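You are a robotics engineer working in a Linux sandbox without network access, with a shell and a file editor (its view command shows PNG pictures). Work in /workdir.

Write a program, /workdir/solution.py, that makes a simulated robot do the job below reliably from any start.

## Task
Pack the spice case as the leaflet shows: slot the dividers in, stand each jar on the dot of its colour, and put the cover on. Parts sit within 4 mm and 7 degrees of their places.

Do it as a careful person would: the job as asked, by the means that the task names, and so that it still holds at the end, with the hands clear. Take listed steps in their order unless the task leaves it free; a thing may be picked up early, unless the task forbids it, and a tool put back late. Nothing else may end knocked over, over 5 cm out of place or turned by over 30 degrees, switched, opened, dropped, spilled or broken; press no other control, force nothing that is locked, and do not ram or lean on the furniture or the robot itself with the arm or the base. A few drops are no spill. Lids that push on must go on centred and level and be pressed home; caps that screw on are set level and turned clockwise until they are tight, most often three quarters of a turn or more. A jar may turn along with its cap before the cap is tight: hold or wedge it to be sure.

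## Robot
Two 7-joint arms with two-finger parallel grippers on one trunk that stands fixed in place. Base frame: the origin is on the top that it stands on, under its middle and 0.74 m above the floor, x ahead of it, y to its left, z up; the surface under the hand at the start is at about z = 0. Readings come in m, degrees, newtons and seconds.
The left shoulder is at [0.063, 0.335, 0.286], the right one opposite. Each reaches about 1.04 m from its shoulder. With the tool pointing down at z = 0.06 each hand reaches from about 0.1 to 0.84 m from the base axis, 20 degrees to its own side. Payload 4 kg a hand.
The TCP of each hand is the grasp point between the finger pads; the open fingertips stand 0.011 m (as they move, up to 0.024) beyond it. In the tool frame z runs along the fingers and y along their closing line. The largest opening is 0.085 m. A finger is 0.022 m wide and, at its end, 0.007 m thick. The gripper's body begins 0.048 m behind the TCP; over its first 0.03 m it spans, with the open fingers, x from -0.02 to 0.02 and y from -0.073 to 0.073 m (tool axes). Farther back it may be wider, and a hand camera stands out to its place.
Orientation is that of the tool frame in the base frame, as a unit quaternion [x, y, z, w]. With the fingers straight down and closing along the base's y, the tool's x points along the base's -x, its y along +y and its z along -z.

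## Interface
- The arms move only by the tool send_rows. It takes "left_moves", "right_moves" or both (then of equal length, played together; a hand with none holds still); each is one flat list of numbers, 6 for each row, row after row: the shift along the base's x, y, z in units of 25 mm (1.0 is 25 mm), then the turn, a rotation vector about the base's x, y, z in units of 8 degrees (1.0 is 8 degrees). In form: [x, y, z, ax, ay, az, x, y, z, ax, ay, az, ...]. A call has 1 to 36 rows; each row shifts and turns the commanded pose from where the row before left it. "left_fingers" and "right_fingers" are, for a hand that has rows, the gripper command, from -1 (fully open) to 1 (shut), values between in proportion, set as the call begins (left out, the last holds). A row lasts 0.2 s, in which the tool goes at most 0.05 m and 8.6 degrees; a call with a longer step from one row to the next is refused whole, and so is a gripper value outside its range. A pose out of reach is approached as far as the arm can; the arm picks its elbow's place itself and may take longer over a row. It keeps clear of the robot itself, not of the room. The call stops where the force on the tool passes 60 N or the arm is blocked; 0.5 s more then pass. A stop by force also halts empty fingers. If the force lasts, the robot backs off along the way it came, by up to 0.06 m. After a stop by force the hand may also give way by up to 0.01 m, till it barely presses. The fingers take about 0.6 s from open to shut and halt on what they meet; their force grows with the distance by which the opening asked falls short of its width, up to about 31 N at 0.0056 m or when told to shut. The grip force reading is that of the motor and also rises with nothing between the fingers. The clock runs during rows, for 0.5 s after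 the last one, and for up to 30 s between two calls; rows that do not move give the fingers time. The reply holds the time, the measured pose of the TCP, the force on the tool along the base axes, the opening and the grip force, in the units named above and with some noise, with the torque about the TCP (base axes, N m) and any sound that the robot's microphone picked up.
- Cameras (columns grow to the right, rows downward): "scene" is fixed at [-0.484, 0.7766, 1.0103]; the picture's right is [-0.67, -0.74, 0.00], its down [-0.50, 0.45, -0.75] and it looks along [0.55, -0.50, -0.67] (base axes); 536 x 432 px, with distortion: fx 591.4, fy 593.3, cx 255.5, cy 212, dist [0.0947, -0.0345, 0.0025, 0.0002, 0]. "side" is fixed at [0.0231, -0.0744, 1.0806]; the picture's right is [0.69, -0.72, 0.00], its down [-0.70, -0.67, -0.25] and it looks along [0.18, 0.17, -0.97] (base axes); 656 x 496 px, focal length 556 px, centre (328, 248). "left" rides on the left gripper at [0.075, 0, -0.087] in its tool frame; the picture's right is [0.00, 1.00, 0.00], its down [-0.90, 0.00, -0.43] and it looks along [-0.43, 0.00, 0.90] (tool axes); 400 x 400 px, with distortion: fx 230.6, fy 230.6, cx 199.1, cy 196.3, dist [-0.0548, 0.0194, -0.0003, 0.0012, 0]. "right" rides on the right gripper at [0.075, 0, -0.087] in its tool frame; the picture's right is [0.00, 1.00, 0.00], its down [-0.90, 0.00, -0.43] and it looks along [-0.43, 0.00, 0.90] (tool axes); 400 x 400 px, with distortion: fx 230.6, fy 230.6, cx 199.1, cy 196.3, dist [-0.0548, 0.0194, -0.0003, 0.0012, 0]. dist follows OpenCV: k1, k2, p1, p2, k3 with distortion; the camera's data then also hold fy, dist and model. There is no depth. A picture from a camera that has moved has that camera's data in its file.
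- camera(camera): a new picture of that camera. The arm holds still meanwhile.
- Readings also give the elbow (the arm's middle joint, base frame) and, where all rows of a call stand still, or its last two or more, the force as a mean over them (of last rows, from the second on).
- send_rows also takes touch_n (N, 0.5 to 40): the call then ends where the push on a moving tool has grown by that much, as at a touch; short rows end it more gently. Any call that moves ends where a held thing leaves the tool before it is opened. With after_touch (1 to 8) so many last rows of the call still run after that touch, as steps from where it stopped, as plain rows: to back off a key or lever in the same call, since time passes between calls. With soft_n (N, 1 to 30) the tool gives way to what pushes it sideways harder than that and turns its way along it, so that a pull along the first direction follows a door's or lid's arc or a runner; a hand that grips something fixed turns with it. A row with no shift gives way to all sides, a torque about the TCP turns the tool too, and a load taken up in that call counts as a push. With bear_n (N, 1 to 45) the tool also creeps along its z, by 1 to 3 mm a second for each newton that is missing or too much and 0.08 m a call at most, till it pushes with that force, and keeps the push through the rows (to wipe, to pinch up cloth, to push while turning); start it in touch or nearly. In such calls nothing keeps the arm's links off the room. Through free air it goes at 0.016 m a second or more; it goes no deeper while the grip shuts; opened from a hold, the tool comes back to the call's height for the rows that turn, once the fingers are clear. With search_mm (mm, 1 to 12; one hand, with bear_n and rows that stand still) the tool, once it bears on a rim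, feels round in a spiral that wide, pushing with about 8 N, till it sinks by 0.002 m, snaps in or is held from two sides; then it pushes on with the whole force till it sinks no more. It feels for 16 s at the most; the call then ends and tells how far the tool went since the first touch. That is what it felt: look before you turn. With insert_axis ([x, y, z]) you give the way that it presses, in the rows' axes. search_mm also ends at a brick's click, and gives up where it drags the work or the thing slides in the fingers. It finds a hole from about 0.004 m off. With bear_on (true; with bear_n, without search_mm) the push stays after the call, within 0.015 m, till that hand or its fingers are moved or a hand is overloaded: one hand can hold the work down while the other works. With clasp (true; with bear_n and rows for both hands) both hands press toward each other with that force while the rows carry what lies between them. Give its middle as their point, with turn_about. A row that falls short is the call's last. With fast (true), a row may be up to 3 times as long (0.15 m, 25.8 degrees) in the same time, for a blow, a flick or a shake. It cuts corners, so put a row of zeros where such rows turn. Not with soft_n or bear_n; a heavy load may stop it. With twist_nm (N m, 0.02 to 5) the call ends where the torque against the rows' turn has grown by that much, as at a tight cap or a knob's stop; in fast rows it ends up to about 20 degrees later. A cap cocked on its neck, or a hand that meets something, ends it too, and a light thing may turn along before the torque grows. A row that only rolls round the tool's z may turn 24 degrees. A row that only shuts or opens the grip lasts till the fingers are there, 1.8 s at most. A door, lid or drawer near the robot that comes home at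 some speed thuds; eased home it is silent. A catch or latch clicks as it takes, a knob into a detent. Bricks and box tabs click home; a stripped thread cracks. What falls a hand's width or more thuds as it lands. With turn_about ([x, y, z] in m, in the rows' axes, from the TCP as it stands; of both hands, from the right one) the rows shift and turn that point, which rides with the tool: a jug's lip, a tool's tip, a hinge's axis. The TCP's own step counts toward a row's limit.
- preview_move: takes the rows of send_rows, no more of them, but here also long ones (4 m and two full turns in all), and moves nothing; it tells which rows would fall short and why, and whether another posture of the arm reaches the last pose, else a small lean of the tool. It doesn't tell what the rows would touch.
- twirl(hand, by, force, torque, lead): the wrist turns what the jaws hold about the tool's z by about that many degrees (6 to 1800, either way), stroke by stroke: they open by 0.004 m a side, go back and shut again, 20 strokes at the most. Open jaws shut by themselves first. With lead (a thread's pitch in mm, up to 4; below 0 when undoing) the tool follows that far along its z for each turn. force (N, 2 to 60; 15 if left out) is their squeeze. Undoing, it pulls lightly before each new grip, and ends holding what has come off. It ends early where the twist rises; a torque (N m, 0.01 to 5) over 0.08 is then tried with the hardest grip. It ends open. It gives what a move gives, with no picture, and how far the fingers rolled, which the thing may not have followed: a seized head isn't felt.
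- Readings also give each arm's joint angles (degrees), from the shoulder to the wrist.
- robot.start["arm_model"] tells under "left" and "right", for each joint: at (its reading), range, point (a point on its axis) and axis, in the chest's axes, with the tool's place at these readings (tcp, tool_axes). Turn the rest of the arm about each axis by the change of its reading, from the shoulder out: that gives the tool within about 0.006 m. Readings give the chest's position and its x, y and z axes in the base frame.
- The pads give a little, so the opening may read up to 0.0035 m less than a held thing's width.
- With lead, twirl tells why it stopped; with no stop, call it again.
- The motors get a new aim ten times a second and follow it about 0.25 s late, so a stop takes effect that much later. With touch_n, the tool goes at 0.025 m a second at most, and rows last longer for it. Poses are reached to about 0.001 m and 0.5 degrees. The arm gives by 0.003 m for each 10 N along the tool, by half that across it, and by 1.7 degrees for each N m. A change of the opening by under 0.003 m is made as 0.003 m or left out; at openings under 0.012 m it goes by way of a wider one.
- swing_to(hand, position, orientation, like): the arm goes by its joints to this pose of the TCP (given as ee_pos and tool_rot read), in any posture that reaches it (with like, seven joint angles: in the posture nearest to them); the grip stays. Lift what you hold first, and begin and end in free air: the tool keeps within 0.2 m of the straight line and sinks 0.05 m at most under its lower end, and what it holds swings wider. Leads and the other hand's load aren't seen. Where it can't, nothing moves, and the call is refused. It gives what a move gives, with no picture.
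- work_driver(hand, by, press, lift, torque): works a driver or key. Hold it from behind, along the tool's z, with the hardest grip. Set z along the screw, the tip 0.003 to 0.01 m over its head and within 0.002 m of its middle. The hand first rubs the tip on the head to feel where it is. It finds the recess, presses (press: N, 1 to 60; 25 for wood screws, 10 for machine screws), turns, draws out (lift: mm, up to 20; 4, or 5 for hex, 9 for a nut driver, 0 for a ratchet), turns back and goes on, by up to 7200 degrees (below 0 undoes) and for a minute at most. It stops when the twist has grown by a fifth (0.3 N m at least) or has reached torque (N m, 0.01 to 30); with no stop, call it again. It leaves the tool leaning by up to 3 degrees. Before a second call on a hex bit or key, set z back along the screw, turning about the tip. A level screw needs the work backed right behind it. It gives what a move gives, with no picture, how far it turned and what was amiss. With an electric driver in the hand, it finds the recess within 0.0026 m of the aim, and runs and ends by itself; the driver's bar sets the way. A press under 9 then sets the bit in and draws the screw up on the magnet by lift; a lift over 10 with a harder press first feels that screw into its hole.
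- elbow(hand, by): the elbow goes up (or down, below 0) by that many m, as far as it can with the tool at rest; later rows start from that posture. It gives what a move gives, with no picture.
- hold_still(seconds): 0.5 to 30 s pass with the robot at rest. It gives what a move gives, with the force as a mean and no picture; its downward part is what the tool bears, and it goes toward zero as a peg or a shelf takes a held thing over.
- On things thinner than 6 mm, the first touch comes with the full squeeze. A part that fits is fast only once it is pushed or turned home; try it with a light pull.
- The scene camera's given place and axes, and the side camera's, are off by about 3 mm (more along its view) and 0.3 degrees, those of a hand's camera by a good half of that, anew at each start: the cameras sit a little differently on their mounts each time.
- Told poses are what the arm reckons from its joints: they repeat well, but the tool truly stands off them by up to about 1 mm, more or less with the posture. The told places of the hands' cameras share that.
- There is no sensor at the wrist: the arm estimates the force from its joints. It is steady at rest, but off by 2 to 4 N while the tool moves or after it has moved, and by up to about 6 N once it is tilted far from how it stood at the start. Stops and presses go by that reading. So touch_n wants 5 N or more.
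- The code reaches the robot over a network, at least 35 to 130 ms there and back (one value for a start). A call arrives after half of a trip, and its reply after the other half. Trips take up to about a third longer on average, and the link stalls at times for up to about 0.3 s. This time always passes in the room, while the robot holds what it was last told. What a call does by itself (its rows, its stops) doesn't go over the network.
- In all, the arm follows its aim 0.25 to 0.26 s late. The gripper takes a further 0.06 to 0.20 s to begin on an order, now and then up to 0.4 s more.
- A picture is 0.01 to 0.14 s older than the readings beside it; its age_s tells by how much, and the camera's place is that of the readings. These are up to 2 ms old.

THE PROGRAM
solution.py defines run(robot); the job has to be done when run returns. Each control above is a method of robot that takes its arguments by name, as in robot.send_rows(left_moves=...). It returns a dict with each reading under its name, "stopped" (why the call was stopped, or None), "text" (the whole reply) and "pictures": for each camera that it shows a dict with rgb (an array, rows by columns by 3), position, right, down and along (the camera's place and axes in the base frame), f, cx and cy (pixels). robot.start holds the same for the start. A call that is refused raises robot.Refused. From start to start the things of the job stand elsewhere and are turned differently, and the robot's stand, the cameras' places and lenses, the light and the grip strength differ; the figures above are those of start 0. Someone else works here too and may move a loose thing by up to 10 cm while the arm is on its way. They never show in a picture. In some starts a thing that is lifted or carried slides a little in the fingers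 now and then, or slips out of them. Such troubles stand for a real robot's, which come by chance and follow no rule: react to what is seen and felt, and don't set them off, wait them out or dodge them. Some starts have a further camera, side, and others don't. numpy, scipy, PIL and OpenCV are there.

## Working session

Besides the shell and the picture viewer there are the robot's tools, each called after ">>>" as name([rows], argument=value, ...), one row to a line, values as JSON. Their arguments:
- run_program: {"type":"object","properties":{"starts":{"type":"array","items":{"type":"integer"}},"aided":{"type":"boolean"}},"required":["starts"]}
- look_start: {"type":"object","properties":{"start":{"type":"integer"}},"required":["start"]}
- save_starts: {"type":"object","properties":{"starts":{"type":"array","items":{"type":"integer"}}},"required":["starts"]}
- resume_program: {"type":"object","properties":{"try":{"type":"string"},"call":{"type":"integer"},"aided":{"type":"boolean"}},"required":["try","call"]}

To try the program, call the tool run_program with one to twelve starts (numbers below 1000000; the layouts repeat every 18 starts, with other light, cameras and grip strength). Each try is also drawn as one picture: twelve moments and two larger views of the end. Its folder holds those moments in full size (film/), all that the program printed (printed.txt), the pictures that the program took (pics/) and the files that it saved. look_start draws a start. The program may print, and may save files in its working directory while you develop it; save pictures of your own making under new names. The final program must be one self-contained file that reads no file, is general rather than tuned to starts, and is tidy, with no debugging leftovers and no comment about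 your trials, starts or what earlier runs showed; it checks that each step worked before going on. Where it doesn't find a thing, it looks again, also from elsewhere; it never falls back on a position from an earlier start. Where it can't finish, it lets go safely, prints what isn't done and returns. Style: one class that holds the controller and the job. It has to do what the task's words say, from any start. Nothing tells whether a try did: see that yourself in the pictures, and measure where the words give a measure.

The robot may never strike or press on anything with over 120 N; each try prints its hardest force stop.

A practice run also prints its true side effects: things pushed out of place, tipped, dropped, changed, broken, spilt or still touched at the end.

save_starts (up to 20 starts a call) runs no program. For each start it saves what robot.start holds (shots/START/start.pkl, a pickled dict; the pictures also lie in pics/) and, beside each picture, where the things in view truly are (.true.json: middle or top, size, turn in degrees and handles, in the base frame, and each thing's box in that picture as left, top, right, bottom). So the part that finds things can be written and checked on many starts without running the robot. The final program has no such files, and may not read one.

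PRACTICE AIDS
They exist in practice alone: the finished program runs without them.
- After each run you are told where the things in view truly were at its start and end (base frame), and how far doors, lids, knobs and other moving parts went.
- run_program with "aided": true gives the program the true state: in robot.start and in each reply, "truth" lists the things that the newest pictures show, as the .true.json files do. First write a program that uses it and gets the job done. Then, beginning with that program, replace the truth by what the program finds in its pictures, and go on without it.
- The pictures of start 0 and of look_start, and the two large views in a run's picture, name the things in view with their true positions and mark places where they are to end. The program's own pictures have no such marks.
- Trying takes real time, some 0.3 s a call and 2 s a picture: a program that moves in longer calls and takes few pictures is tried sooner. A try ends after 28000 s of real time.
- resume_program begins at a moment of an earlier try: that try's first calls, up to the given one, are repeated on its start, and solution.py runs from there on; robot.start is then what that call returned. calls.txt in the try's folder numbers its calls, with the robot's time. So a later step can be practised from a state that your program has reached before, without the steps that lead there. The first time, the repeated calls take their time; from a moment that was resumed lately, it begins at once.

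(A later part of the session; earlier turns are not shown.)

```bash
cd /workdir; sed -n 1,300p src/e_job.py
```

```text
    # ------------------------------------------------------------------ planning

    @staticmethod
    def fingertips(point, spin, lean, depth=0.0):
        """The frame of fingertips that come from a side and stand a depth past a point."""
        return shift(*point) @ turn(z=spin) @ turn(y=lean) @ shift(z=-depth) @ DOWN

    @staticmethod
    def grip(width, opening, tips, graze=0.0, righting=np.eye(4)):
        """A kind of grip: the width that the fingers close on, the opening to come in with, its tool poses,
        how far the fingers may stop short on what lies below, and how their closing moves the thing."""
        return SimpleNamespace(width=width, opening=opening, grasps=np.array(tips) @ shift(z=-fingertip(width)),
                               graze=graze, righting=righting)

    def kinds_of_grip(self, name):
        """A thing's grips in its frame: it is packed with the first; the second serves to pass it to the other hand."""
        def corner(lean):
            """How far the corner of a leaning finger lies below the middle of its tip."""
            return 0.011 * abs(np.sin(np.radians(lean)))

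        if name == "cover":
            handle = [self.fingertips((0, 0, 0.052 + corner(lean)), spin, lean)
                      for spin in (0, 180) for lean in (0, -10, 10, -20, 20)]
            return [self.grip(0.006, 0.03, handle)]
        if name in JARS:
            cap = [self.fingertips((0, 0, 0.0625), spin, lean, (0.01 - corner(lean)) / np.cos(np.radians(lean)))
                   for spin in range(0, 360, 15) for lean in (0, -12, 12, -20, 20, -28, 28, -36, 36)]
            body = [self.fingertips((0, 0, 0.02), spin, lean, 0.008 if abs(lean) < 140 else -0.002)
                    for spin in range(0, 360, 10) for lean in range(-180, 180, 15) if abs(lean) > 70]
            return [self.grip(0.036, 0.056, cap), self.grip(0.05, 0.07, body)]
        top = [self.fingertips((x, 0, 0.022 + corner(lean)), spin, lean) for x in ((0,) if name == LONG else (-0.022, 0.022))
               for spin in (0, 180) for lean in range(-36, 37, 6)]
        faces = [turn(z=end) @ self.fingertips((HALF_LENGTH[name] - 0.016, 0, 0.022), 0, lean) @ turn(z=spin)
                 for end in (0, 180) for spin in (0, 180) for lean in range(-15, 200, 15)]
        return [self.grip(0.003, 0.024, top), self.grip(0.003, 0.02, faces)]

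    def edge_grips(self, name, roll):
        """The grips across the long edges of a divider that is rolled from upright until it lies flat or nearly so."""
        grips, tilt = [], round(roll % 180 - 90)
        for slant in {0, tilt} if abs(tilt) < 35 else (0,):
            sine, cosine = abs(np.sin(np.radians(slant))), np.cos(np.radians(slant))
            facing = turn(x=slant + 90 * np.sign(roll))
            tips = [shift(s * (HALF_LENGTH[name] - inset), 0, 0.022) @ facing @ self.fingertips((0, 0, 0), spin, 0, 0.022 * sine + 0.003)
                    for s in (-1, 1) for inset in (0.006, 0.013, 0.022, 0.034, 0.046) for spin in (0, 180)]
            width = 0.044 * cosine + 0.003 * sine
            grips.append(self.grip(width, width + 0.011, tips, graze=0.0045 * (abs(tilt - slant) < 10)))
        return grips

    def righting_grips(self, name, roll):
        """The grips from above that stand a leaning divider upright as they close."""
        if not 8 < abs(roll) < 55:
            return []
        sine, cosine, end = np.sin(np.radians(roll)), np.cos(np.radians(roll)), HALF_LENGTH[name] - 0.02
        righting = turn(x=roll) @ shift(y=0.044 * sine - 0.007 * sine / cosine)
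        tips = [righting @ self.fingertips((x, 0, 0.044 * cosine - 0.014), spin, lean)
                for x in np.linspace(-end, end, 9) for spin in (0, 180) for lean in (0, -12, 12)]
        return [self.grip(0.003, 0.012 + 0.014 * abs(sine) / cosine, tips, righting=righting)]

    def grips_for(self, name, goals):
        """The kinds of grip that can take a thing, as it rests, to the goals or, with none, up for the other hand."""
        pose, (packing, *others) = self.things[name], self.grips[name]
        roll = np.degrees(np.arctan2(-pose[2, 1], pose[2, 2]))
        if goals is None:
            return [packing, *others] + (self.edge_grips(name, roll) if name in DIVIDERS else [])
        if goals[0][2, 2] < 0.7:
            return others
        return [packing] * bool(pose[2, 2] > 0.7) + (self.righting_grips(name, roll) if name in DIVIDERS else [])

    def places(self, name):
        """The poses at which a thing sits in the case."""
        if name in JARS:
            place, turns = shift(*self.cells[name], FLOOR), range(0, 360, 15)
        elif name in CROSS:
            place, turns = shift((CROSS.index(name) - 0.5) * CELL, 0, FLOOR), (90, -90)
        else:
            place, turns = shift(z=FLOOR if name == LONG else COVER_SEAT), (0, 180)
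        return np.array([self.things["case"] @ place @ turn(z=z) for z in turns])

    def free_places(self, name, blocked):
        """Poses on bare table or board to which a jar or the cover can be moved, well away from some points."""
        pose = self.things[name]
        if pose[2, 2] > 0.7:
            stance = turn(z=heading(pose[:3, 0]))
        else:
            stance = shift(z=0.025) @ turn(*swing(pose[:3, 2], unit(pose[:3, 2] * (1, 1, 0)))) @ shift(*-middle(pose)) @ pose
        spots = np.array(list(itertools.product(np.arange(0.14, 0.5, 0.015), np.arange(-0.5, 0.5, 0.015), [0])))
        outlines = spots[:, None] + apply(stance, self.load_balls(name, np.eye(4))[::3, :3]) * (1.1, 1.1, 0)
        bare = np.max([np.max([self.evidence([p], look, outlines) for p in self.overview + self.first_overview], 0).mean(1)
                       for look in ("table", "grey")], 0)
        room = self.gap(outlines + 0.02 * UP, self.obstacles(name, "tray")).min(1)
        away = KDTree(blocked[:, :2]).query(outlines[..., :2])[0].min(1)
        reach = np.min([norm(spots[:, :2] - self.shoulder[hand][:2], axis=1) for hand in HANDS], 0)
        costs = (excess(0.9 - bare, 0.15) + excess(0.05 - room, 0.025) + excess(0.07 - away, 0.025) + excess(np.abs(reach - 0.38) - 0.08, 0.07)
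                 + 5 * norm(spots - pose[:3, 3], axis=1) + 3 * norm(spots - self.things["case"][:3, 3], axis=1))
        chosen = []
        for i in np.argsort(costs):
            if len(chosen) < 4 and room[i] > 0.02 and bare[i] > 0.5 and all(norm(spots[i] - spot) > 0.05 for spot in chosen):
                chosen.append(spots[i])
        return [shift(*spot) @ turn(z=z) @ stance for spot in chosen for z in range(0, 360 if name in JARS else 1, 20)]

    def crowding(self, name, poses, stations, margin):
        """A cost for a hand that comes close to other things at its stations (distance back, opening)."""
        solids = self.obstacles(name)
        room = np.min([self.clearance(poses @ shift(z=-back), self.hand_balls(opening), solids) for back, opening in stations], 0)
        rear = np.array([ball for ball in self.hand_balls(OPEN) if ball[2] < -0.09])
        return np.where(room > 0.001, 3 * excess(margin - room, margin), np.inf) + excess(CRUISE - self.clearance(poses, rear, []), 0.03)

    def reluctance(self, poses):
        """A cost for tool poses like those that have been tried in vain; none is tried more than twice."""
        tries = np.zeros(len(poses))
        for miss in self.missed:
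            tries += ((norm(poses[:, :3, 3] - miss[:3, 3], axis=1) < 0.008) & (angle(poses[:, :3, 2], miss[:3, 2]) < 10)
                      & (np.abs(poses[:, :3, 1] @ miss[:3, 1]) > 0.95))
        return np.where(tries < 2, 2 * tries, np.inf)

    def put_costs(self, hand, name, starts, grasps, goals, width):
        """The cost of carrying a thing from tool poses with their grasps (rows) to each of the goals (columns)."""
        puts = goals[None] @ grasps[:, None]
        costs = np.maximum(self.strain(hand, puts), self.strain(hand, shift(z=0.09) @ puts))
        costs += np.abs(self.split(hand, puts)[2] - self.split(hand, starts)[2][:, None]) / 300 + 0.3 * puts[..., 0, 1] ** 2
        usable = np.isfinite(costs)
        if usable.any():
            costs[usable] += self.crowding(name, puts[usable], ((0, width + 0.009), (0.05, width + 0.009), (0.09, OPEN)), 0.008)
        return costs

    def options(self, name, goals=None):
        """The ways of taking a thing to one of the goals or, with none, up for the other hand; best first."""
        pose, options = self.things[name], []
        for grip in self.grips_for(name, goals):
            grasps = grip.grasps[(pose @ grip.grasps)[:, 2, 2] < -0.6]
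            if not len(grasps):
                continue
            picks = pose @ grasps
            ends = None if goals is None else np.array(goals) @ inv(grip.righting)
            common = self.crowding(name, picks, ((grip.graze, grip.width), (grip.graze, grip.opening), (0.035, OPEN), (0.09, OPEN)), 0.015)
            common += (angle(picks[:, :3, 2], -UP) / 25) ** 2 + self.reluctance(picks)
            for hand in HANDS:
                costs = (common + np.maximum(self.strain(hand, picks), self.strain(hand, picks @ shift(z=-0.09)))
                         + 2 * norm(picks[:, :2, 3] - self.shoulder[hand][:2], axis=1)
                         + excess(-SIDE[hand] * picks[:, 1, 3] - 0.15, 0.1)
                         + np.abs(self.split(hand, picks)[2] - self.roll(hand)) / 720)
                usable = np.flatnonzero(np.isfinite(costs))
                if goals is None:
                    rest = [[self.handing_costs(name, inv(grasp), grip.width).min()] for grasp in grasps[usable]]
                else:
                    rest = self.put_costs(hand, name, picks[usable], grasps[usable], ends, grip.width) if len(usable) else []
                options += [SimpleNamespace(**vars(grip), name=name, hand=hand, grasp=grasps[i], cost=costs[i] + min(row),
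                                            goal=None if goals is None else ends[np.argmin(row)])
                            for i, row in zip(usable, rest) if np.isfinite(min(row))]
        return sorted(options, key=lambda option: option.cost)

    def handing_costs(self, name, held, width):
        """For each packing grasp, a cost for coming close to the hand that holds the thing at a pose in its tool frame."""
        grip, holder = self.grips[name][0], self.hand_solids(np.eye(4), width + 0.012)
        room = np.inf
        for back, opening in ((0, grip.opening), (0.035, OPEN)):
            balls = self.hand_balls(opening)
            room = np.minimum(room, (self.gap(apply(held @ grip.grasps @ shift(z=-back), balls[:, :3]), holder) - balls[:, 3]).min(1))
        between = angle((held @ grip.grasps)[:, :3, 2], UP)
        return np.where(room > 0.006, excess(0.025 - room, 0.015) + excess(between - 100, 50), np.inf)

    def meetings(self, hand, name, held, width):
        """Tool poses at which a hand can offer a thing, each with a plan for the other hand to take it; best first."""
        def awkwardness(hand, poses):
            lean = angle(poses[..., :3, 2], -UP)
            return self.strain(hand, poses) + excess(lean - 45, 20) + excess(0.4 + SIDE[hand] * poses[..., 1, 2], 0.4)

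        taker, grip, places = OTHER[hand], self.grips[name][0], self.places(name)
        costs = self.handing_costs(name, held, width) + (angle(grip.grasps[:, :3, 2], -UP) / 25) ** 2
        costs += self.put_costs(taker, name, places[0] @ grip.grasps, grip.grasps, places, grip.width).min(1)
        chosen = np.argsort(costs)[:min(30, np.isfinite(costs).sum())]
        offers = np.array([shift(x, y, 0.2) @ turn(z=SIDE[hand] * 90 + z) @ turn(y=lean) @ turn(z=spin) @ DOWN
                           for x in (0.3, 0.4) for y in (-0.1, 0, 0.1) for z in range(-60, 61, 20)
                           for lean in (20, 35, 50, 65, 80) for spin in range(0, 360, 20)])
        takes = (offers @ held)[:, None] @ grip.grasps[chosen]
        costs = (costs[chosen] + awkwardness(hand, offers)[:, None]
                 + np.maximum(awkwardness(taker, takes), awkwardness(taker, takes @ shift(z=-0.09))))
        found = []
        for i, j in zip(*np.unravel_index(np.argsort(costs, axis=None)[:min(300, np.isfinite(costs).sum())], costs.shape)):
            if len(found) < 6 and not any(near(offers[i], offer, 0.05, 25) for offer, _ in found) \
                    and self.clearance([offers[i], takes[i, j]], self.hand_balls(OPEN), self.obstacles(name)).min() > 0.03:
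                found.append((offers[i], SimpleNamespace(**vars(grip), name=name, hand=taker, grasp=grip.grasps[chosen[j]])))
        return found

    def lift(self, name, pick, balls):
        """The pose to which a thing is raised; it steps aside from what overhangs it."""
        steps = [shift(z=0.05)] + [shift(*point) for point in circle(0.025, 0.05, count=8)]
        room = [self.clearance([shift(z=z) @ step @ pick for z in (-0.015, 0, 0.03, 0.06)], balls, self.obstacles(name)).min() for step in steps]
        return steps[np.argmax(room) if room[0] < 0.006 else 0]

    def plan(self, name, goals=None):
        """The best option for which there is a route that the arm can follow."""
        failed = []
        for plan in self.options(name, goals):
            hand, pick = plan.hand, self.things[name] @ plan.grasp
            if len(failed) == 12 or any(h == hand and near(pick, pose, 0.03, 16) for h, pose in failed):
                continue
            failed.append((hand, pick))
            self.park(OTHER[hand])
            loaded = np.vstack([self.hand_balls(plan.width), self.load_balls(name, inv(plan.grasp))])
            plan.lift = self.lift(name, pick, loaded)
            there = self.way(hand, pick @ shift(z=-0.09))
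            if goals is None:
                if there and self.meetings(hand, name, inv(plan.grasp), plan.width) and self.in_reach(hand, [*there, pick, plan.lift @ pick]):
                    return plan
                continue
            put = plan.goal @ plan.grasp
            across = self.route(hand, plan.lift @ pick, shift(z=0.08) @ put, self.split(hand, pick)[2], loaded,
                                self.obstacles(name) + self.arm_solids(OTHER[hand]))
            if there and across and self.in_reach(hand, [*there, pick, *across, put]):
                return plan
        return None

    def clearing(self, name):
        """A plan that moves the nearest jar or the cover away from a thing or from its place in the case."""
        outline = self.load_balls(name, np.eye(4))[::3, :3]
        points = np.vstack([apply(self.things[name], outline), apply(self.places(name)[0], outline)])
        gaps = {other: self.gap(points, self.solids({other: pose})).min()
                for other, pose in self.things.items() if other in (*JARS, "cover") and other != name}
        for other in sorted(gaps, key=gaps.get):
            goals = self.free_places(other, points) if gaps[other] < 0.07 else []
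            plan = goals and self.plan(other, goals)
            if plan:
                return plan
        return None

    def pushes(self, name):
        """Ways to push a fallen divider by an edge to where it is easier to take, best first.

        Each is a hand, a tool pose with the shut fingers beside that edge, and a shift.
        """
        pose, solids, found = self.things[name], self.obstacles(name), []
        outline = apply(pose, self.load_balls(name, np.eye(4))[:, :3]) + 0.003 * UP
        for (a, b), slant in itertools.product(apply(pose, self.sides(name)), (0, -30, 30)):
            inward = unit((a + b - 2 * apply(pose, [(0, 0, 0.022)])[0]) * (-1, -1, 0))
            way = turn(z=slant)[:3, :3] @ inward
            tips = list(itertools.product((0.5, 0.35, 0.65, 0.15, 0.85), range(0, 360, 45), (0, -15, 15)))
            starts = self.grip(0, 0, [self.fingertips(a + t * (b - a) - 0.017 * inward - 0.003 * UP, heading(inward) + spin, lean)
                                      for t, spin, lean in tips]).grasps
            common = np.array([3 * abs(t - 0.5) + abs(lean) / 15 + abs(slant) / 30 for t, _, lean in tips])
            common += self.reluctance(starts)
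            for reach in (0.02, 0.04, 0.06):
                lines = np.array([shift(*along * way) @ starts for along in np.linspace(0, reach + 0.008, round(reach / 0.01) + 1)])
                costs = common + np.max([self.crowding(name, poses, ((0.007, 0), (0.05, 0)), 0.005) for poses in lines], 0)
                costs = np.array([costs + self.strain(hand, lines).max(0) + 2 * norm(a - self.shoulder[hand]) for hand in HANDS])
                if np.isfinite(costs.min()):
                    i, j = np.unravel_index(costs.argmin(), costs.shape)
                    self.things[name] = shift(*reach * way) @ pose
                    taking = min([option.cost for option in self.options(name)] + [12])
                    blocked = np.mean(self.gap(outline + np.linspace(0 * way, reach * way, 12)[:, None], solids) < 0)
                    found.append((costs.min() + taking + 200 * blocked + 20 * reach, HANDS[i], starts[j], (reach + 0.008) * way))
            self.things[name] = pose
        return [each[1:] for each in sorted(found, key=lambda each: each[0])]

    # ------------------------------------------------------------------ handling

    def back_off(self, hand, distance=0.09):
        self.follow(hand, [self.tool[hand] @ shift(z=-distance)], step=0.02)
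        self.fingers(hand, OPEN)

    def take(self, plan):
        """Closes a hand on a thing, looking at it twice on the way in; tells whether it has it."""
        hand, name = plan.hand, plan.name
        for back in (0.09, 0.035):
            before = self.things[name]
            station = before @ plan.grasp @ shift(z=-back)
            if not (self.travel(hand, station) if back == 0.09 else self.follow(hand, [station], step=0.015)):
                return False
            picture = self.look(hand)
            alone = self.refine(name, before, [picture])
            if alone.quality < 0.5 or name in JARS and alone.colour < 0.3 or not self.alike(name, before, alone.pose, 0.012, 15):
                self.back_off(hand, 0.09 - back)
                return False
            self.sources[name] = [picture, *self.sources[name]]
            pose = self.refine(name, before, self.sources[name]).pose
            self.things[name] = pose if self.alike(name, before, pose, 0.012, 15) else alone.pose
        pick = self.things[name] @ plan.grasp
        self.fingers(hand, plan.opening)
        if self.settle(hand, pick @ shift(z=-0.028)) and self.settle(hand, pick):
            self.fingers(hand, 0)
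            if abs(self.width[hand] - plan.width) < 0.0012 + 0.06 * plan.width:
                self.load = SimpleNamespace(hand=hand, name=name, width=plan.width, grip=inv(plan.grasp) @ plan.righting,
                                            origin=self.things.pop(name) @ plan.righting)
                return True
            self.fingers(hand, plan.opening)
        self.missed.append(pick)
        self.back_off(hand)
        return False

    def pick(self, plan):
        """Takes a thing and lifts it; tells whether it is held."""
        if not self.take(plan):
            self.review(middle(self.things[plan.name]), lost=plan.name)
            return False
        self.follow(plan.hand, [shift(z=0.02) @ self.tool[plan.hand], plan.lift @ self.tool[plan.hand]], step=0.01)
        return self.gripping()

    def gripping(self):
        """Whether the load is still between the fingers; if it has slipped out, it is looked for."""
        if self.load and self.width[self.load.hand] < 0.5 * self.load.width:
```

```bash
cd /workdir; sed -n 300,600p src/e_job.py; cat dev/tail.py dev/build.sh dev/sum.sh dev/off.py
```

```text
        if self.load and self.width[self.load.hand] < 0.5 * self.load.width:
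            load, self.load = self.load, None
            place = middle(self.tool[load.hand] @ load.grip)
            self.robot.hold_still(seconds=3)
            self.follow(load.hand, [shift(z=0.04) @ self.tool[load.hand]])
            self.fingers(load.hand, OPEN)
            self.review(place, lost=load.name)
        return self.load is not None

    def release(self):
        load, self.load = self.load, None
        self.things[load.name], self.sources[load.name] = self.tool[load.hand] @ load.grip, []
        self.fingers(load.hand, load.width + 0.009)
        self.back_off(load.hand)

    def push(self, name):
        """Pushes a fallen divider that no hand can take, and looks where it has got to; tells whether that was tried."""
        for hand, start, step in self.pushes(name)[:6]:
            self.park(OTHER[hand])
            path = self.way(hand, shift(z=0.07) @ start)
            if path and self.in_reach(hand, [*path, start, shift(*step) @ start]) and self.follow(hand, path):
                self.missed.append(start)
                self.fingers(hand, 0)
                self.follow(hand, [shift(z=-0.002) @ start], step=0.003, touch_n=6)
                self.follow(hand, [shift(*step) @ self.tool[hand]], step=0.003, touch_n=12)
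                self.follow(hand, [shift(*-0.003 * unit(step)) @ self.tool[hand], shift(z=0.09) @ self.tool[hand]], step=0.02)
                self.fingers(hand, OPEN)
                self.review(middle(self.things[name]) + step, lost=name)
                return True
        return False

    def hand_over(self):
        """Passes the load to the other hand, which takes it the way it is packed; tells whether that hand has it."""
        load = self.load
        hand, name = load.hand, load.name
        for offer, plan in self.meetings(hand, name, load.grip, load.width):
            self.park(plan.hand)
            path = self.way(hand, offer)
            arrived = path and self.in_reach(hand, path) and self.follow(hand, path)
            if not self.gripping():
                return False
            if not arrived or not self.sight(with_case=False)[0]:
                continue
            self.load, self.things[name], self.sources[name] = None, self.tool[hand] @ load.grip, [self.look(hand)]
            pick = self.things[name] @ plan.grasp
            path = self.way(plan.hand, pick @ shift(z=-0.09))
            if path and self.in_reach(plan.hand, [*path, pick]) and self.take(plan):
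                self.load.origin = None
                self.fingers(hand, load.width + 0.016)
                self.back_off(hand)
                self.park(hand)
                return self.gripping()
            self.load = load
            del self.things[name]
        self.park(OTHER[hand])
        self.set_down(load.origin)
        return False

    def pictures(self, hand):
        """What a hand's camera shows, and the other's if it is watching."""
        return [self.look(hand)] + ([self.look(OTHER[hand])] if self.watched is not None else [])

    def sight(self, with_case=True):
        """Measures the load in the fingers and the case together; tells for each whether it was seen."""
        load, pictures = self.load, self.pictures(self.load.hand)
        tool, best = pictures[0].tool, None
        for scale in (1, 3):
            rocking = 0.4 if load.width < 0.01 else 1.5 if load.name in JARS else 5
            spread = (0.003 * scale, 0.0003, 0.003 * scale, rocking, 3.5 * scale, 0.3)
            guesses = [self.guess(load.name, tool @ load.grip, spread, tool @ shift(z=0.015))]
            guesses += [self.loose_guess("case", self.things["case"], 0.7)] * with_case
            self.fit(guesses, pictures, self.others(*(guess.name for guess in guesses)))
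            if not best or guesses[0].quality > best[0].quality:
                best = guesses
            if best[0].quality > 0.62:
                break
        seen = [guess.quality > 0.45 for guess in best]
        if seen[0]:
            load.grip = inv(tool) @ best[0].pose
        if with_case and seen[1]:
            self.things["case"] = best[1].pose
        return seen

    def best_place(self):
        """The load's place in the case that suits the hand best, or None if it can reach none."""
        load, places = self.load, self.places(self.load.name)
        costs = self.put_costs(load.hand, load.name, self.tool[load.hand][None], inv(load.grip)[None], places, load.width)[0]
        costs -= 2 * np.array([near(self.tool[load.hand], place @ inv(load.grip), 0.2, 8) for place in places])
        return places[costs.argmin()] if np.isfinite(costs.min()) else None

    def hover(self, goal):
        """The tool's pose when the load is just above all that is in the case."""
        top = CAPS if set(JARS) & set(self.packed) else RIM
        return shift(z=top + 0.008 - goal[2, 3]) @ goal @ inv(self.load.grip)

    def watch(self, goal):
        """Has the free hand look at the load and the case from the side, clear of the other hand's way down and up."""
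        load = self.load
        if self.watched is None:
            put = goal @ inv(load.grip)
            points = np.vstack([apply(self.tool[load.hand], self.load_balls(load.name, load.grip)[::4, :3]),
                                apply(self.things["case"], rectangle(0.0875, 0.059, RIM) + rectangle(0.0875, 0.059, 0))])
            across = heading(put[:3, 1])
            if self.go_to_view(OTHER[load.hand], points, (0.28, 0.32), (55, 45, 35),
                               lambda bearing: 2 * np.sin(np.radians(bearing - across)) ** 2,
                               self.hand_solids(put, load.width) + self.hand_solids(put @ shift(z=-0.09), OPEN)):
                self.watched = self.tool[load.hand]

    def aim(self):
        """Brings the load over its place until the pictures show it there; returns that place, or None."""
        hand = self.load.hand
        for _ in range(6):
            goal = self.best_place()
            if goal is None:
                break
            if self.watched is not None and not near(self.watched, self.hover(goal), 0.02, 12):
                self.park(OTHER[hand])
            arrived = self.travel(hand, self.hover(goal))
            if arrived and self.gripping():
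                self.watch(goal)
                load_seen, case_seen = self.sight()
            if not self.gripping():
                break
            if not arrived or not load_seen:
                self.park(OTHER[hand])
                if not arrived:
                    self.park(hand)
            elif not case_seen:
                self.review(middle(self.things["case"]), lost="case")
                self.search("case")
            elif self.best_place() is not None and near(self.tool[hand], self.hover(self.best_place()), 0.005, 3):
                return self.best_place()
        return None

    def misfit(self, name, pose):
        """How a pose differs from the thing's place in the case: sideways, in height and in angle."""
        places = self.places(name)
        error = inv(places[np.argmax(places[:, :3, 0] @ pose[:3, 0])]) @ pose
        off = middle(error) - middle(np.eye(4))
        if name in DIVIDERS and off[2] < 0.04:
            # Between the walls its ends and bottom are hidden, and it has no play along its length.
            off *= (0.4, 1, 0.5 if off[2] < 0.01 else 1)
        return norm(off[:2]), off[2], angle(error[:3, 2], UP) if name in JARS else norm(rotvec(error))

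    def lower(self, goal, offset, touch):
        """Lowers the load from above its place, first just past the rim and then home; tells whether it got there."""
        load = self.load
        aside = shift(*offset * unit(np.cross(self.tool[load.hand][:3, 1], UP)))
        if not self.settle(load.hand, aside @ shift(z=RIM + 0.004 - goal[2, 3]) @ goal @ inv(load.grip)):
            return False
        for height in (0,) if load.name in JARS else (RIM - 0.01 - goal[2, 3], 0):
            self.follow(load.hand, [aside @ shift(z=height - 0.001) @ goal @ inv(load.grip)], step=0.003, touch_n=touch)
            if self.width[load.hand] < 0.5 * load.width or not all(self.sight()):
                return False
            sideways, high, turned = self.misfit(load.name, self.tool[load.hand] @ load.grip)
            if sideways > 0.0035 or high > height + 0.0025 or turned > 3:
                return False
            places = self.places(load.name)
            goal, aside = places[np.argmax(places[:, :3, 0] @ goal[:3, 0])], np.eye(4)
        return True

    def insert(self):
        """Puts the load in its place; where it catches, it is lifted and tried again a little to one side."""
        hand, name = self.load.hand, self.load.name
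        for offset, touch in ((0, 7), (0, 9), (0.0012, 9), (-0.0012, 9), (0.0024, 12), (-0.0024, 12)):
            goal = self.aim()
            if goal is None:
                break
            above = self.hover(goal)[2, 3]
            if self.lower(goal, offset, touch):
                self.release()
                self.inspect(name, self.pictures(hand))
                break
            self.follow(hand, [shift(z=max(above - self.tool[hand][2, 3], 0)) @ self.tool[hand]], step=0.01)
            if not self.gripping():
                break
        if self.watched is not None:
            self.park(OTHER[hand])
        if self.load:
            self.set_down(self.load.origin)

    def inspect(self, name, pictures):
        """Measures a thing that has been let go together with the case, from elsewhere too if need be."""
        place = middle(self.things[name])
        for _ in range(2):
            guesses = [self.loose_guess(each, self.things[each], 0.6) for each in (name, "case")]
            if pictures and min(guess.quality for guess in self.fit(guesses, pictures, self.others(name, "case"))) > 0.45:
                self.things.update({guess.name: guess.pose for guess in guesses})
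                self.sources[name] = pictures
                return
            pictures = self.look_round(place, 0.3, 2)
        self.review(place, lost=name)

    def set_down(self, goal):
        """Sets the load down at a pose or, with none, upright on a free spot, and looks where it has come to rest."""
        load = self.load
        if goal is None:
            self.things[load.name] = self.places(load.name)[0]
            goals = np.array(self.free_places(load.name, self.things["case"][None, :3, 3]) or [self.things[load.name]])
            del self.things[load.name]
            goal = goals[self.put_costs(load.hand, load.name, self.tool[load.hand][None], inv(load.grip)[None], goals, load.width).argmin()]
        self.travel(load.hand, shift(z=0.04) @ goal @ inv(load.grip))
        if self.gripping():
            self.sight(with_case=False)
            self.settle(load.hand, shift(z=0.02) @ goal @ inv(load.grip))
            self.follow(load.hand, [shift(z=-0.002) @ goal @ inv(load.grip)], step=0.003, touch_n=7)
            self.release()
            self.review(middle(goal))

    # ------------------------------------------------------------------ the job

    def in_place(self, name):
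        """Whether a thing is packed; one that has been seen in its place counts as a part of the case from then on."""
        if name in self.things:
            sideways, high, turned = self.misfit(name, self.things[name])
            if sideways < 0.0035 and abs(high) < 0.003 and turned < 5:
                del self.things[name]
                self.packed[name] = inv(self.things["case"]) @ self.places(name)[0]
                self.shapes["case"] = self.case_shape()
        return name in self.packed

    def over_case(self, name, margin):
        """Whether a thing's middle is within a margin of the case's outline."""
        return (np.abs(middle(inv(self.things["case"]) @ self.things[name])[:2]) - margin < (0.0875, 0.059)).all()

    def effort(self, name):
        """Which thing comes first: one that lies on the case, then the one that is easiest to pack."""
        if name not in self.things:
            return np.inf
        if self.over_case(name, 0.02):
            return -1
        options = self.options(name, self.places(name))
        return options[0].cost if options else 1000

    def advance(self, names):
        """Packs one of the things, directly or by way of the other hand, or else clears the way to one."""
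        names = sorted(names, key=self.effort)
        self.search("case")
        self.search(names[0])
        names = [name for name in names if name in self.things]
        for name in names:
            plan = self.plan(name, self.places(name))
            if plan or name != "cover" and self.things[name][2, 2] < 0.9 and (plan := self.plan(name)):
                if self.pick(plan) and (plan.goal is not None or self.hand_over()):
                    self.insert()
                return
        for name in names:
            sunk = self.over_case(name, 0) and middle(self.things[name])[2] < RIM - 0.01
            if name in DIVIDERS and not sunk and not self.in_slot(name, self.things[name]) and self.push(name):
                return
            plan = self.clearing(name) or name != "cover" and self.plan(name)
            if plan:
                if self.pick(plan):
                    if plan.goal is not None:
                        self.set_down(plan.goal)
                    elif self.hand_over():
                        self.insert()
                return
        raise RuntimeError(f"no hand can take the {names[0]}")

    def run(self):
        try:
            self.survey()
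            for step in STEPS:
                for _ in range(10 + 2 * len(step)):
                    left = [name for name in step if not self.in_place(name)]
                    if not left:
                        break
                    self.advance(left)
                else:
                    raise RuntimeError(f"the {left[0]} does not go into its place")
            print("The case is packed.")
        except (RuntimeError, self.robot.Refused) as reason:
            print(f"Stopped: {reason}. Not packed: {', '.join(name for step in STEPS for name in step if name not in self.packed)}.")
            if self.load:
                self.set_down(self.load.origin)
        for hand in HANDS:
            self.park(hand)


def run(robot):
    Packer(robot).run()


# ============================== development logging (not part of the final program)
import resource, pickle, time, traceback
np.set_printoptions(precision=2, suppress=True, linewidth=200)


INJECT = ()
UPTO = 5


class Spy:
    def __init__(self, robot):
        self._r = robot; self.start = robot.start; self.Refused = robot.Refused; self.n = 0
        self.truth = robot.start.get("truth"); self.clock = 0; self.last = robot.start; self.log = None
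    def __getattr__(self, name):
        f = getattr(self._r, name)
        def call(**k):
            self.n += 1
            try:
                r = f(**k)
            except self.Refused as e:
                self.log("  REFUSED", name, str(e)[:200]); raise
            if r.get("truth") is not None: self.truth = r["truth"]
            if "clock" in r: self.clock = r["clock"]
            if "left_ee_pos" in r: self.last = r
            if k.get("bear_n"): self.log("  BEAR", [(h, r[h + "_ee_pos"], r[h + "_force"]) for h in HANDS if h + "_moves" in k], r["text"][:200].replace("\n", " "))
            if r.get("stopped"): self.log("  stop:", str(r["stopped"])[:110], "touch", k.get("touch_n"))
            if name == "preview_move" and "fall short" in r["text"]: self.log("  preview:", r["text"][:160])
            for line in r.get("text", "").split("\n"):
                if "sound" in line.lower() or "heard" in line.lower(): self.log("  SOUND", line[:150])
            return r
        return call


class Debug(Packer):
    def __init__(self, robot):
        self.file = open("log.txt", "w"); self.shots = []; self.t0 = time.time()
        robot = Spy(robot); robot.log = self.log
        super().__init__(robot)
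        self.dropped = set(); self.dice = np.random.default_rng(int(abs(np.sum(robot.start["left_joint angles"])) * 10) + int(robot.start["pictures"].get("left", {"f": 1})["f"] * 100))
    def follow(self, hand, poses, step=0.04, **o):
        if self.holds(hand) and self.load.name in INJECT and self.load.name not in self.dropped and len(poses) > 3:
            name = self.load.name; self.dropped.add(name)
            k = int(np.clip(self.dice.uniform(-0.1, 1.25) * len(poses), 0, len(poses)))
            if k: super().follow(hand, poses[:k], step, **o)
            self.log("INJECT", name, k, len(poses), self.tool[hand][:3, 3].round(3))
            self.fingers(hand, self.load.width + 0.008); self.fingers(hand, 0)
            return False
        return super().follow(hand, poses, step, **o)
    def pushes(self, name):
        r = super().pushes(name); self.log("DRAG", name, len(r), r and (r[0][0], (r[0][1][:3, 3] * 1000).round(), (r[0][2] * 1000).round())); return r
    def log(self, *a):
        print("%3d %4.0f" % (self.robot.n, self.robot.clock), *a, file=self.file, flush=True)
    def true(self, name, pose):
        key = {"case": "spice case", "cover": "spice case cover", "rack": "divider board", "tray": "jar board"}.get(name, "cross divider" if name in CROSS else name + " jar" if name in JARS else name)
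        h = {"case": .025, "cover": .0375, "rack": .0125, "tray": .0045}.get(name, .035 if name in JARS else .022)
        c = apply(pose, [(0, 0, h)])[0]
        ts = [t for t in self.robot.truth or [] if t["name"] == key]
        s = "(%.3f %.3f %.3f t%.0f y%.0f)" % (*c, angle(pose[:3, 2], UP), heading(pose[:3, 2 if name in JARS else 0]))
        if not ts: return s
        t = min(ts, key=lambda t: norm(c - t["centre"]))
        return s + " err %s tilt %s yaw %+.1f" % (((c - t["centre"]) * 1000).round(1), t["tilt"], 0 if name in JARS else (heading(pose[:3, 0]) - t["yaw"] + 90) % 180 - 90)
    def develop(self, hand, shot):
        p = super().develop(hand, shot)
        st = {k: v for k, v in self.robot.last.items() if k not in ("pictures", "truth", "arm_model")}
        tag = "/".join(dict.fromkeys(f.name for f in traceback.extract_stack()[:-1] if f.name in ("survey", "search", "review", "take", "aim", "lower", "insert", "inspect", "set_down", "look_round", "hand_over", "push")))
        self.shots.append(dict(shot, hand=hand, name=tag, state=st, truth=self.robot.truth, call=self.robot.n, things=dict(self.things), packed=dict(self.packed), cells=dict(self.cells),
                               load=self.load and dict(vars(self.load))))
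        p.index = len(self.shots) - 1
        return p
    def calibrate(self, hand, pictures):
        super().calibrate(hand, pictures)
        self.log("mount", hand, (self.mount[hand] - CAMERA_MOUNT)[:3, 3] * 1000, self.table[hand], len(pictures))
    def refine(self, name, pose, pictures):
        g = super().refine(name, pose, pictures)
        self.log("    refine", name, [p.index for p in pictures][:3], "q %.2f c %.2f n %d" % (g.quality, g.colour, g.seen), self.true(name, g.pose))
        return g
    def find(self, name, *a):
        r = super().find(name, *a); self.log("  find", name, r and self.true(name, self.things[name])); return r
    def search(self, name):
        if name not in self.things: self.log("SEARCH", name)
        return super().search(name)
    def review(self, place, lost=None):
        self.log("REVIEW", lost, place.round(3)); super().review(place, lost)
        for t in self.robot.truth or []:
            if lost and lost.split()[-2:][0] in t["name"] or lost == "cover" and "cover" in t["name"]: self.log("  truth", t["name"], t["centre"], t["tilt"], t["yaw"])
    def hand_over(self):
        self.log("HANDOVER", self.load.name); r = super().hand_over(); self.log("  handover", r); return r
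    def set_down(self, goal):
        self.log("SETDOWN", self.load.name); super().set_down(goal)
    def gripping(self):
        if self.load and self.width[self.load.hand] < 0.5 * self.load.width: self.log("SLIPPED", self.load.name, self.tool[self.load.hand][:3, 3].round(3))
        return super().gripping()
    def read_dots(self, p):
        r = super().read_dots(p); self.log("dots", r, {k: tuple(np.round(np.array(v) / CELL, 1)) for k, v in self.cells.items()}); return r
    def plan(self, name, goals=None):
        t = time.time(); p = super().plan(name, goals)
        if p:
            a = self.split(p.hand, self.things[name] @ p.grasp); b = self.split(p.hand, p.goal @ p.grasp) if goals is not None else a
            self.log("PLAN", name, p.hand, "cost %.2f lean %.0f/%.0f roll %.0f/%.0f w %.3f" % (p.cost, norm(a[0]), norm(b[0]), a[2], b[2], p.width), "goal", goals is not None and p.goal[:3, 3].round(3), "%.1fs" % (time.time() - t))
        else: self.log("NO PLAN", name, goals is not None and len(goals))
        return p
    def take(self, plan):
        r = super().take(plan); self.log("  take", r, "width", self.width[plan.hand], self.joints[plan.hand]); return r
    def travel(self, hand, goal):
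        r = super().travel(hand, goal)
        if not r: self.log("  TRAVEL FAILED", hand, goal[:3, 3].round(3), self.tool[hand][:3, 3].round(3), self.joints[hand])
        return r
    def fit(self, guesses, pictures, others):
        r = super().fit(guesses, pictures, others)
        if len(guesses) > 1 or self.load and guesses[0].name == self.load.name:
            for g in guesses: self.log("    fit", g.name, [p.index for p in pictures], "q %.2f n %d" % (g.quality, g.seen), "d", (g.change * g.spread * [1e3, 1e3, 1e3, 1, 1, 1]).round(1), self.true(g.name, g.pose))
        return r
    def watch(self, goal):
        w = self.watched; super().watch(goal)
        if w is None:
            o = OTHER[self.load.hand]; e = (self.tool[o] @ CAMERA_MOUNT)
            self.log("  watch", self.watched is not None, "slope %.0f off %.0f" % (angle(e[:3, 2], -UP) - 13.5, (heading(e[:3, 2]) - heading(self.tool[self.load.hand][:3, 1]) + 90) % 180 - 90), self.joints[o])
    def misfit(self, name, pose):
        r = super().misfit(name, pose)
        if r[0] < 0.03: self.log("  misfit", name, "side %.1f high %.1f turn %.1f" % (r[0] * 1000, r[1] * 1000, r[2]))
        return r
    def lower(self, goal, offset, touch):
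        r = super().lower(goal, offset, touch); self.log("  lower", offset, touch, "OK" if r else "FAILED"); return r
    def swing_to(self, hand, pose):
        j = self.joints[hand]; super().swing_to(hand, pose); self.log("  swing", hand, j, self.joints[hand])
    def run(self):
        global STEPS
        STEPS = STEPS[:UPTO]
        try:
            super().run()
        except Exception:
            self.log(traceback.format_exc()); print(traceback.format_exc()[-600:])
        finally:
            self.log("END", list(self.packed), "real %.0f cpu %.0f MB %d" % (time.time() - self.t0, time.process_time(), resource.getrusage(0).ru_maxrss // 1024), "pics", len(self.shots))
            pickle.dump(self.shots, open("shots.pkl", "wb"))


def run(robot):
    Debug(robot).run()
#!/bin/bash
cd /workdir; cat src/*.py > solution.py
if [ "$1" != final ]; then cat dev/tail.py >> solution.py; fi
python -m py_compile solution.py && wc -l solution.py; rm -rf __pycache__
#!/bin/bash
# summary of noteworthy log lines
cd /workdir
for d in "$@"; do echo "=== $d: $(tail -1 runs/$d/printed.txt | cut -c1-150)"; grep -E "NO PLAN|INJECT|BEAR|DRAG|  find (long|first|second)|REVIEW|SEARCH|FAILED|REFUSED|SOUND|END|take False|HANDOVER|handover|SETDOWN|SLIPPED|Error|  truth|stop:" runs/$d/log.txt | grep -v "touch [67]$" | grep -v "^ 2[0-9] .*find" | sed -e "s/\['long divider.*'cover'\]/ALL/" -e 's/the force on the tool changed by as much as was asked.*touch/touch/' | cut -c1-130 | head -${N:-14}; done
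import pickle,cv2,numpy as np,sys,glob,time,os
sys.path.insert(0,'/workdir/dev')
np.set_printoptions(precision=2,suppress=True,linewidth=200)
src=''.join(open(f).read() for f in sorted(glob.glob('/workdir/src/*.py')))
exec(compile(src,'core','exec'))
from mont import mont
class Fake:
    Refused=ValueError
    def __init__(s,n=0): s.start=pickle.load(open(f'/workdir/shots/{n}/start.pkl','rb'))
def blank(n=0): return Packer(Fake(n))
def dev(P,p):
    P.note(p['state'])
    q=P.develop(p['hand'],p); q.raw=p; q.name=p['name']; return q
def truth(p):
    out={};tilt={};k=0
    for t in p['truth'] or []:
        n=t['name']; c=np.array(t['centre'])
        if n=='spice case': key,h='case',.025
        elif n=='spice case cover': key,h='cover',.0375
        elif n=='long divider': key,h=n,.022
        elif n=='cross divider': key,h=CROSS[k],.022; k+=1
        elif 'leaflet' in n: out['leaflet']=shift(c[0]-0.0965,c[1],0); tilt['leaflet']=0; continue
        elif n.endswith(' jar'): key,h=n[:-4],.035
        else: continue
        out[key]=shift(*c)@turn(z=t['yaw'])@shift(z=-h); tilt[key]=t['tilt']
    return out,tilt
def undist(p):
    K=np.array([[p['f'],0,p['cx']-.5],[0,p['f'],p['cy']-.5],[0,0,1]])
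    return cv2.undistort(np.ascontiguousarray(p['rgb'][:,:,::-1]),K,np.array(p['dist']))
def draw(P,q,poses,scale=2,crop=None,gamma=0.8,others=None):
    im=cv2.resize((255*(undist(q.raw)/255.)**gamma).astype(np.uint8),None,fx=scale,fy=scale,interpolation=cv2.INTER_CUBIC)
    for n,T in poses.items():
        pts,_=P.outline(n,T,q,{k:v for k,v in {**(others or {}),**poses}.items() if k!=n})
        if len(pts)==0: continue
        for u in P.project(q,pts)[0]:
            cv2.circle(im,tuple(np.round(((u+.5)*scale-.5)*16).astype(int)),16,(255,255,0) if n!='case' else (0,255,0),-1,cv2.LINE_AA,4)
    if crop is not None:
        c=P.project(q,np.array([crop[0]]))[0][0]; r=crop[1]
        c=np.clip(c,r,400-r); a=np.round((c-r)*scale).astype(int); im=im[a[1]:a[1]+int(2*r*scale),a[0]:a[0]+int(2*r*scale)]
    return np.ascontiguousarray(im[::-1,::-1])
RUNS=['006_start0','007_start19','007_start20','007_start22','007_start24','007_start27','007_start28']
def load(s,cal=True,upto=120):
    sh=pickle.load(open(f'/workdir/runs/{s}/shots.pkl','rb'))[:upto]; P=blank(); qs=[dev(P,p) for p in sh]
    if cal:
        for h in HANDS: P.calibrate(h,[q for q in qs if q.hand==h and q.name=='survey'])
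    return P,qs
def restore(P,q):
    r=q.raw; P.things=dict(r['things']); P.packed=dict(r['packed']); P.cells=dict(r['cells']); P.load=r['load'] and SimpleNamespace(**r['load']); P.shapes['case']=P.case_shape(); P.note(r['state'])
```

```bash
cd /workdir; ls runs | tail -12; cat dev/v1.py; grep -n "turmeric" runs/018_start113/log.txt | cut -c1-190 | head -50
```

```text
017_start101
017_start80
017_start86
017_start95
017_start97
017_start98
018_start113
018_start115
018_start116
018_start119
018_start120
018_start122
import sys; sys.path.insert(0,'dev')
from off import *
run=sys.argv[1]; idx=[int(a) for a in sys.argv[2:]]
sh=pickle.load(open(f'/workdir/runs/{run}/shots.pkl','rb'))
ims=[]
for i in idx:
    p=sh[i]; im=cv2.resize((255*(undist(p)/255.)**0.8).astype(np.uint8),None,fx=1.5,fy=1.5,interpolation=cv2.INTER_CUBIC)[::-1,::-1].copy()
    cv2.putText(im,f"{i} {p['hand']} {p['name']} c{p['call']}",(5,20),0,0.6,(0,0,255),2); ims.append(im)
n=min(3,len(ims))
while len(ims)%n: ims.append(np.zeros_like(ims[0]))
cv2.imwrite('view/v.png',np.vstack([np.hstack(ims[i:i+n]) for i in range(0,len(ims),n)]))
69: 24   51     refine turmeric [0, 1, 2] q 0.63 c 0.84 n 412 (0.337 -0.271 0.042 t1 y74) err [-0.4 -0.4 -1.5] tilt 0 yaw +0.0
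70: 24   51     refine turmeric [0, 1, 2] q 0.30 c 0.68 n 111 (0.546 -0.579 0.041 t10 y-14) err [ 208.5 -308.    -3.5] tilt 0 yaw +0.0
71: 24   51     refine turmeric [0, 1, 2] q 0.33 c 0.70 n 285 (0.338 -0.284 0.034 t86 y90) err [  0.7 -13.4 -10.1] tilt 0 yaw +0.0
72: 24   51   find turmeric (0.337 -0.271 0.042 t1 y74) err [-0.4 -0.4 -1.5] tilt 0 yaw +0.0
90: 24   51 dots True {'mint': (np.float64(-1.0), np.float64(-0.5)), 'paprika': (np.float64(0.0), np.float64(-0.5)), 'turmeric': (np.float64(1.0), np.float64(-0.5)), 'sumac': (np.float64(-1.
166:161  273 PLAN turmeric right cost 0.58 lean 1/0 roll -59/-60 w 0.036 goal [0.34 0.18 0.  ] 5.8s
167:163  280     refine turmeric [46] q 0.60 c 0.89 n 150 (0.337 -0.271 0.043 t1 y135) err [-0.2  0.2 -0.6] tilt 0 yaw +0.0
168:163  280     refine turmeric [46, 0, 1] q 0.60 c 0.86 n 559 (0.337 -0.271 0.043 t0 y70) err [-0.1 -0.1 -0.7] tilt 0 yaw +0.0
169:165  282     refine turmeric [47] q 0.59 c 0.88 n 198 (0.337 -0.271 0.044 t0 y72) err [-0.   0.2 -0.1] tilt 0 yaw +0.0
170:165  282     refine turmeric [47, 46, 0] q 0.59 c 0.88 n 760 (0.337 -0.271 0.044 t0 y92) err [-0.1  0.  -0.4] tilt 0 yaw +0.0
173:174  297     fit turmeric [48] q 0.60 n 188 d [ 0.4  0.1 -0.1  0.5  0.2  0. ] (0.335 0.186 0.117 t1 y-114) err [ 0.1 -0.   0.2] tilt 1 yaw +0.0
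175:174  297     fit turmeric [48] q 0.60 n 188 d [ 0.4  0.1 -0.1  0.5  0.2  0. ] (0.335 0.186 0.117 t1 y-114) err [ 0.1 -0.   0.2] tilt 1 yaw +0.0
177:179  307     fit turmeric [49] q 0.67 n 130 d [ 0.3  0.  -0.7 -0.  -0.3  0. ] (0.336 0.186 0.040 t0 y-27) err [ 1.1 -0.   0.7] tilt 0 yaw +0.0
179:179  307   misfit turmeric side 0.9 high 1.8 turn 0.1
181:183  311     fit turmeric [50] q 0.61 n 122 d [-0.2  0.   1.6  0.   0.3  0. ] (0.336 0.186 0.041 t0 y29) err [ 0.9 -0.2  2.4] tilt 0 yaw +0.0
183:183  311   misfit turmeric side 0.7 high 3.1 turn 0.4
184:185  318 PLAN turmeric left cost 0.89 lean 0/0 roll 29/30 w 0.036 goal [0.34 0.18 0.  ] 6.2s
185:187  321     refine turmeric [51] q 0.61 c 0.85 n 124 (0.336 0.186 0.043 t1 y38) err [ 0.7 -0.2  3.7] tilt 0 yaw +0.0
186:187  321     refine turmeric [51, 50] q 0.62 c 0.88 n 249 (0.336 0.186 0.042 t1 y34) err [ 0.6 -0.1  3.4] tilt 0 yaw +0.0
187:189  323     refine turmeric [52] q 0.66 c 0.79 n 149 (0.336 0.186 0.041 t0 y3) err [0.8 0.4 2.3] tilt 0 yaw +0.0
188:189  323     refine turmeric [52, 51, 50] q 0.64 c 0.88 n 395 (0.336 0.186 0.042 t1 y24) err [0.7 0.2 2.6] tilt 0 yaw +0.0
191:203  340     fit turmeric [53, 54] q 0.60 n 262 d [-0.5  0.   2.9 -0.1  1.1 -0. ] (0.335 0.185 0.114 t1 y164) err [-0.6  0.2 -0.3] tilt 1 yaw +0.0
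193:203  340     fit turmeric [53, 54] q 0.61 n 262 d [-0.5  0.   3.  -0.1  1.1 -0. ] (0.335 0.185 0.114 t1 y165) err [-0.7  0.2 -0.4] tilt 1 yaw +0.0
195:206  342     fit turmeric [55, 56] q 0.60 n 263 d [ 0.   0.  -0.1  0.2 -0.  -0. ] (0.329 0.178 0.117 t0 y-78) err [-0.2 -0.2  0.1] tilt 1 yaw +0.0
197:206  342     fit turmeric [55, 56] q 0.60 n 263 d [ 0.   0.  -0.   0.2 -0.  -0. ] (0.329 0.178 0.117 t0 y-78) err [-0.2 -0.2  0.1] tilt 1 yaw +0.0
200:212  351     fit turmeric [57, 58] q 0.67 n 145 d [ 0.4  0.  -0.6 -0.  -0.2  0. ] (0.329 0.178 0.040 t0 y39) err [ 0.4 -0.2  0.5] tilt 0 yaw +0.0
202:212  351   misfit turmeric side 0.6 high 0.8 turn 0.4
204:217  356     fit turmeric [59, 60] q 0.60 n 185 d [-0.8  0.3 -0.8 -0.1 -1.4  0. ] (0.329 0.177 0.039 t1 y-134) err [-0.4 -0.7 -0.3] tilt 0 yaw +0.0
206:218  360   misfit turmeric side 0.6 high -0.3 turn 1.0
534:567  868 END ['long divider', 'first cross divider', 'second cross divider', 'mint', 'turmeric', 'paprika', 'salt', 'sumac', 'pepper', 'cover'] real 1068 cpu 194 MB 432 pics 174
```

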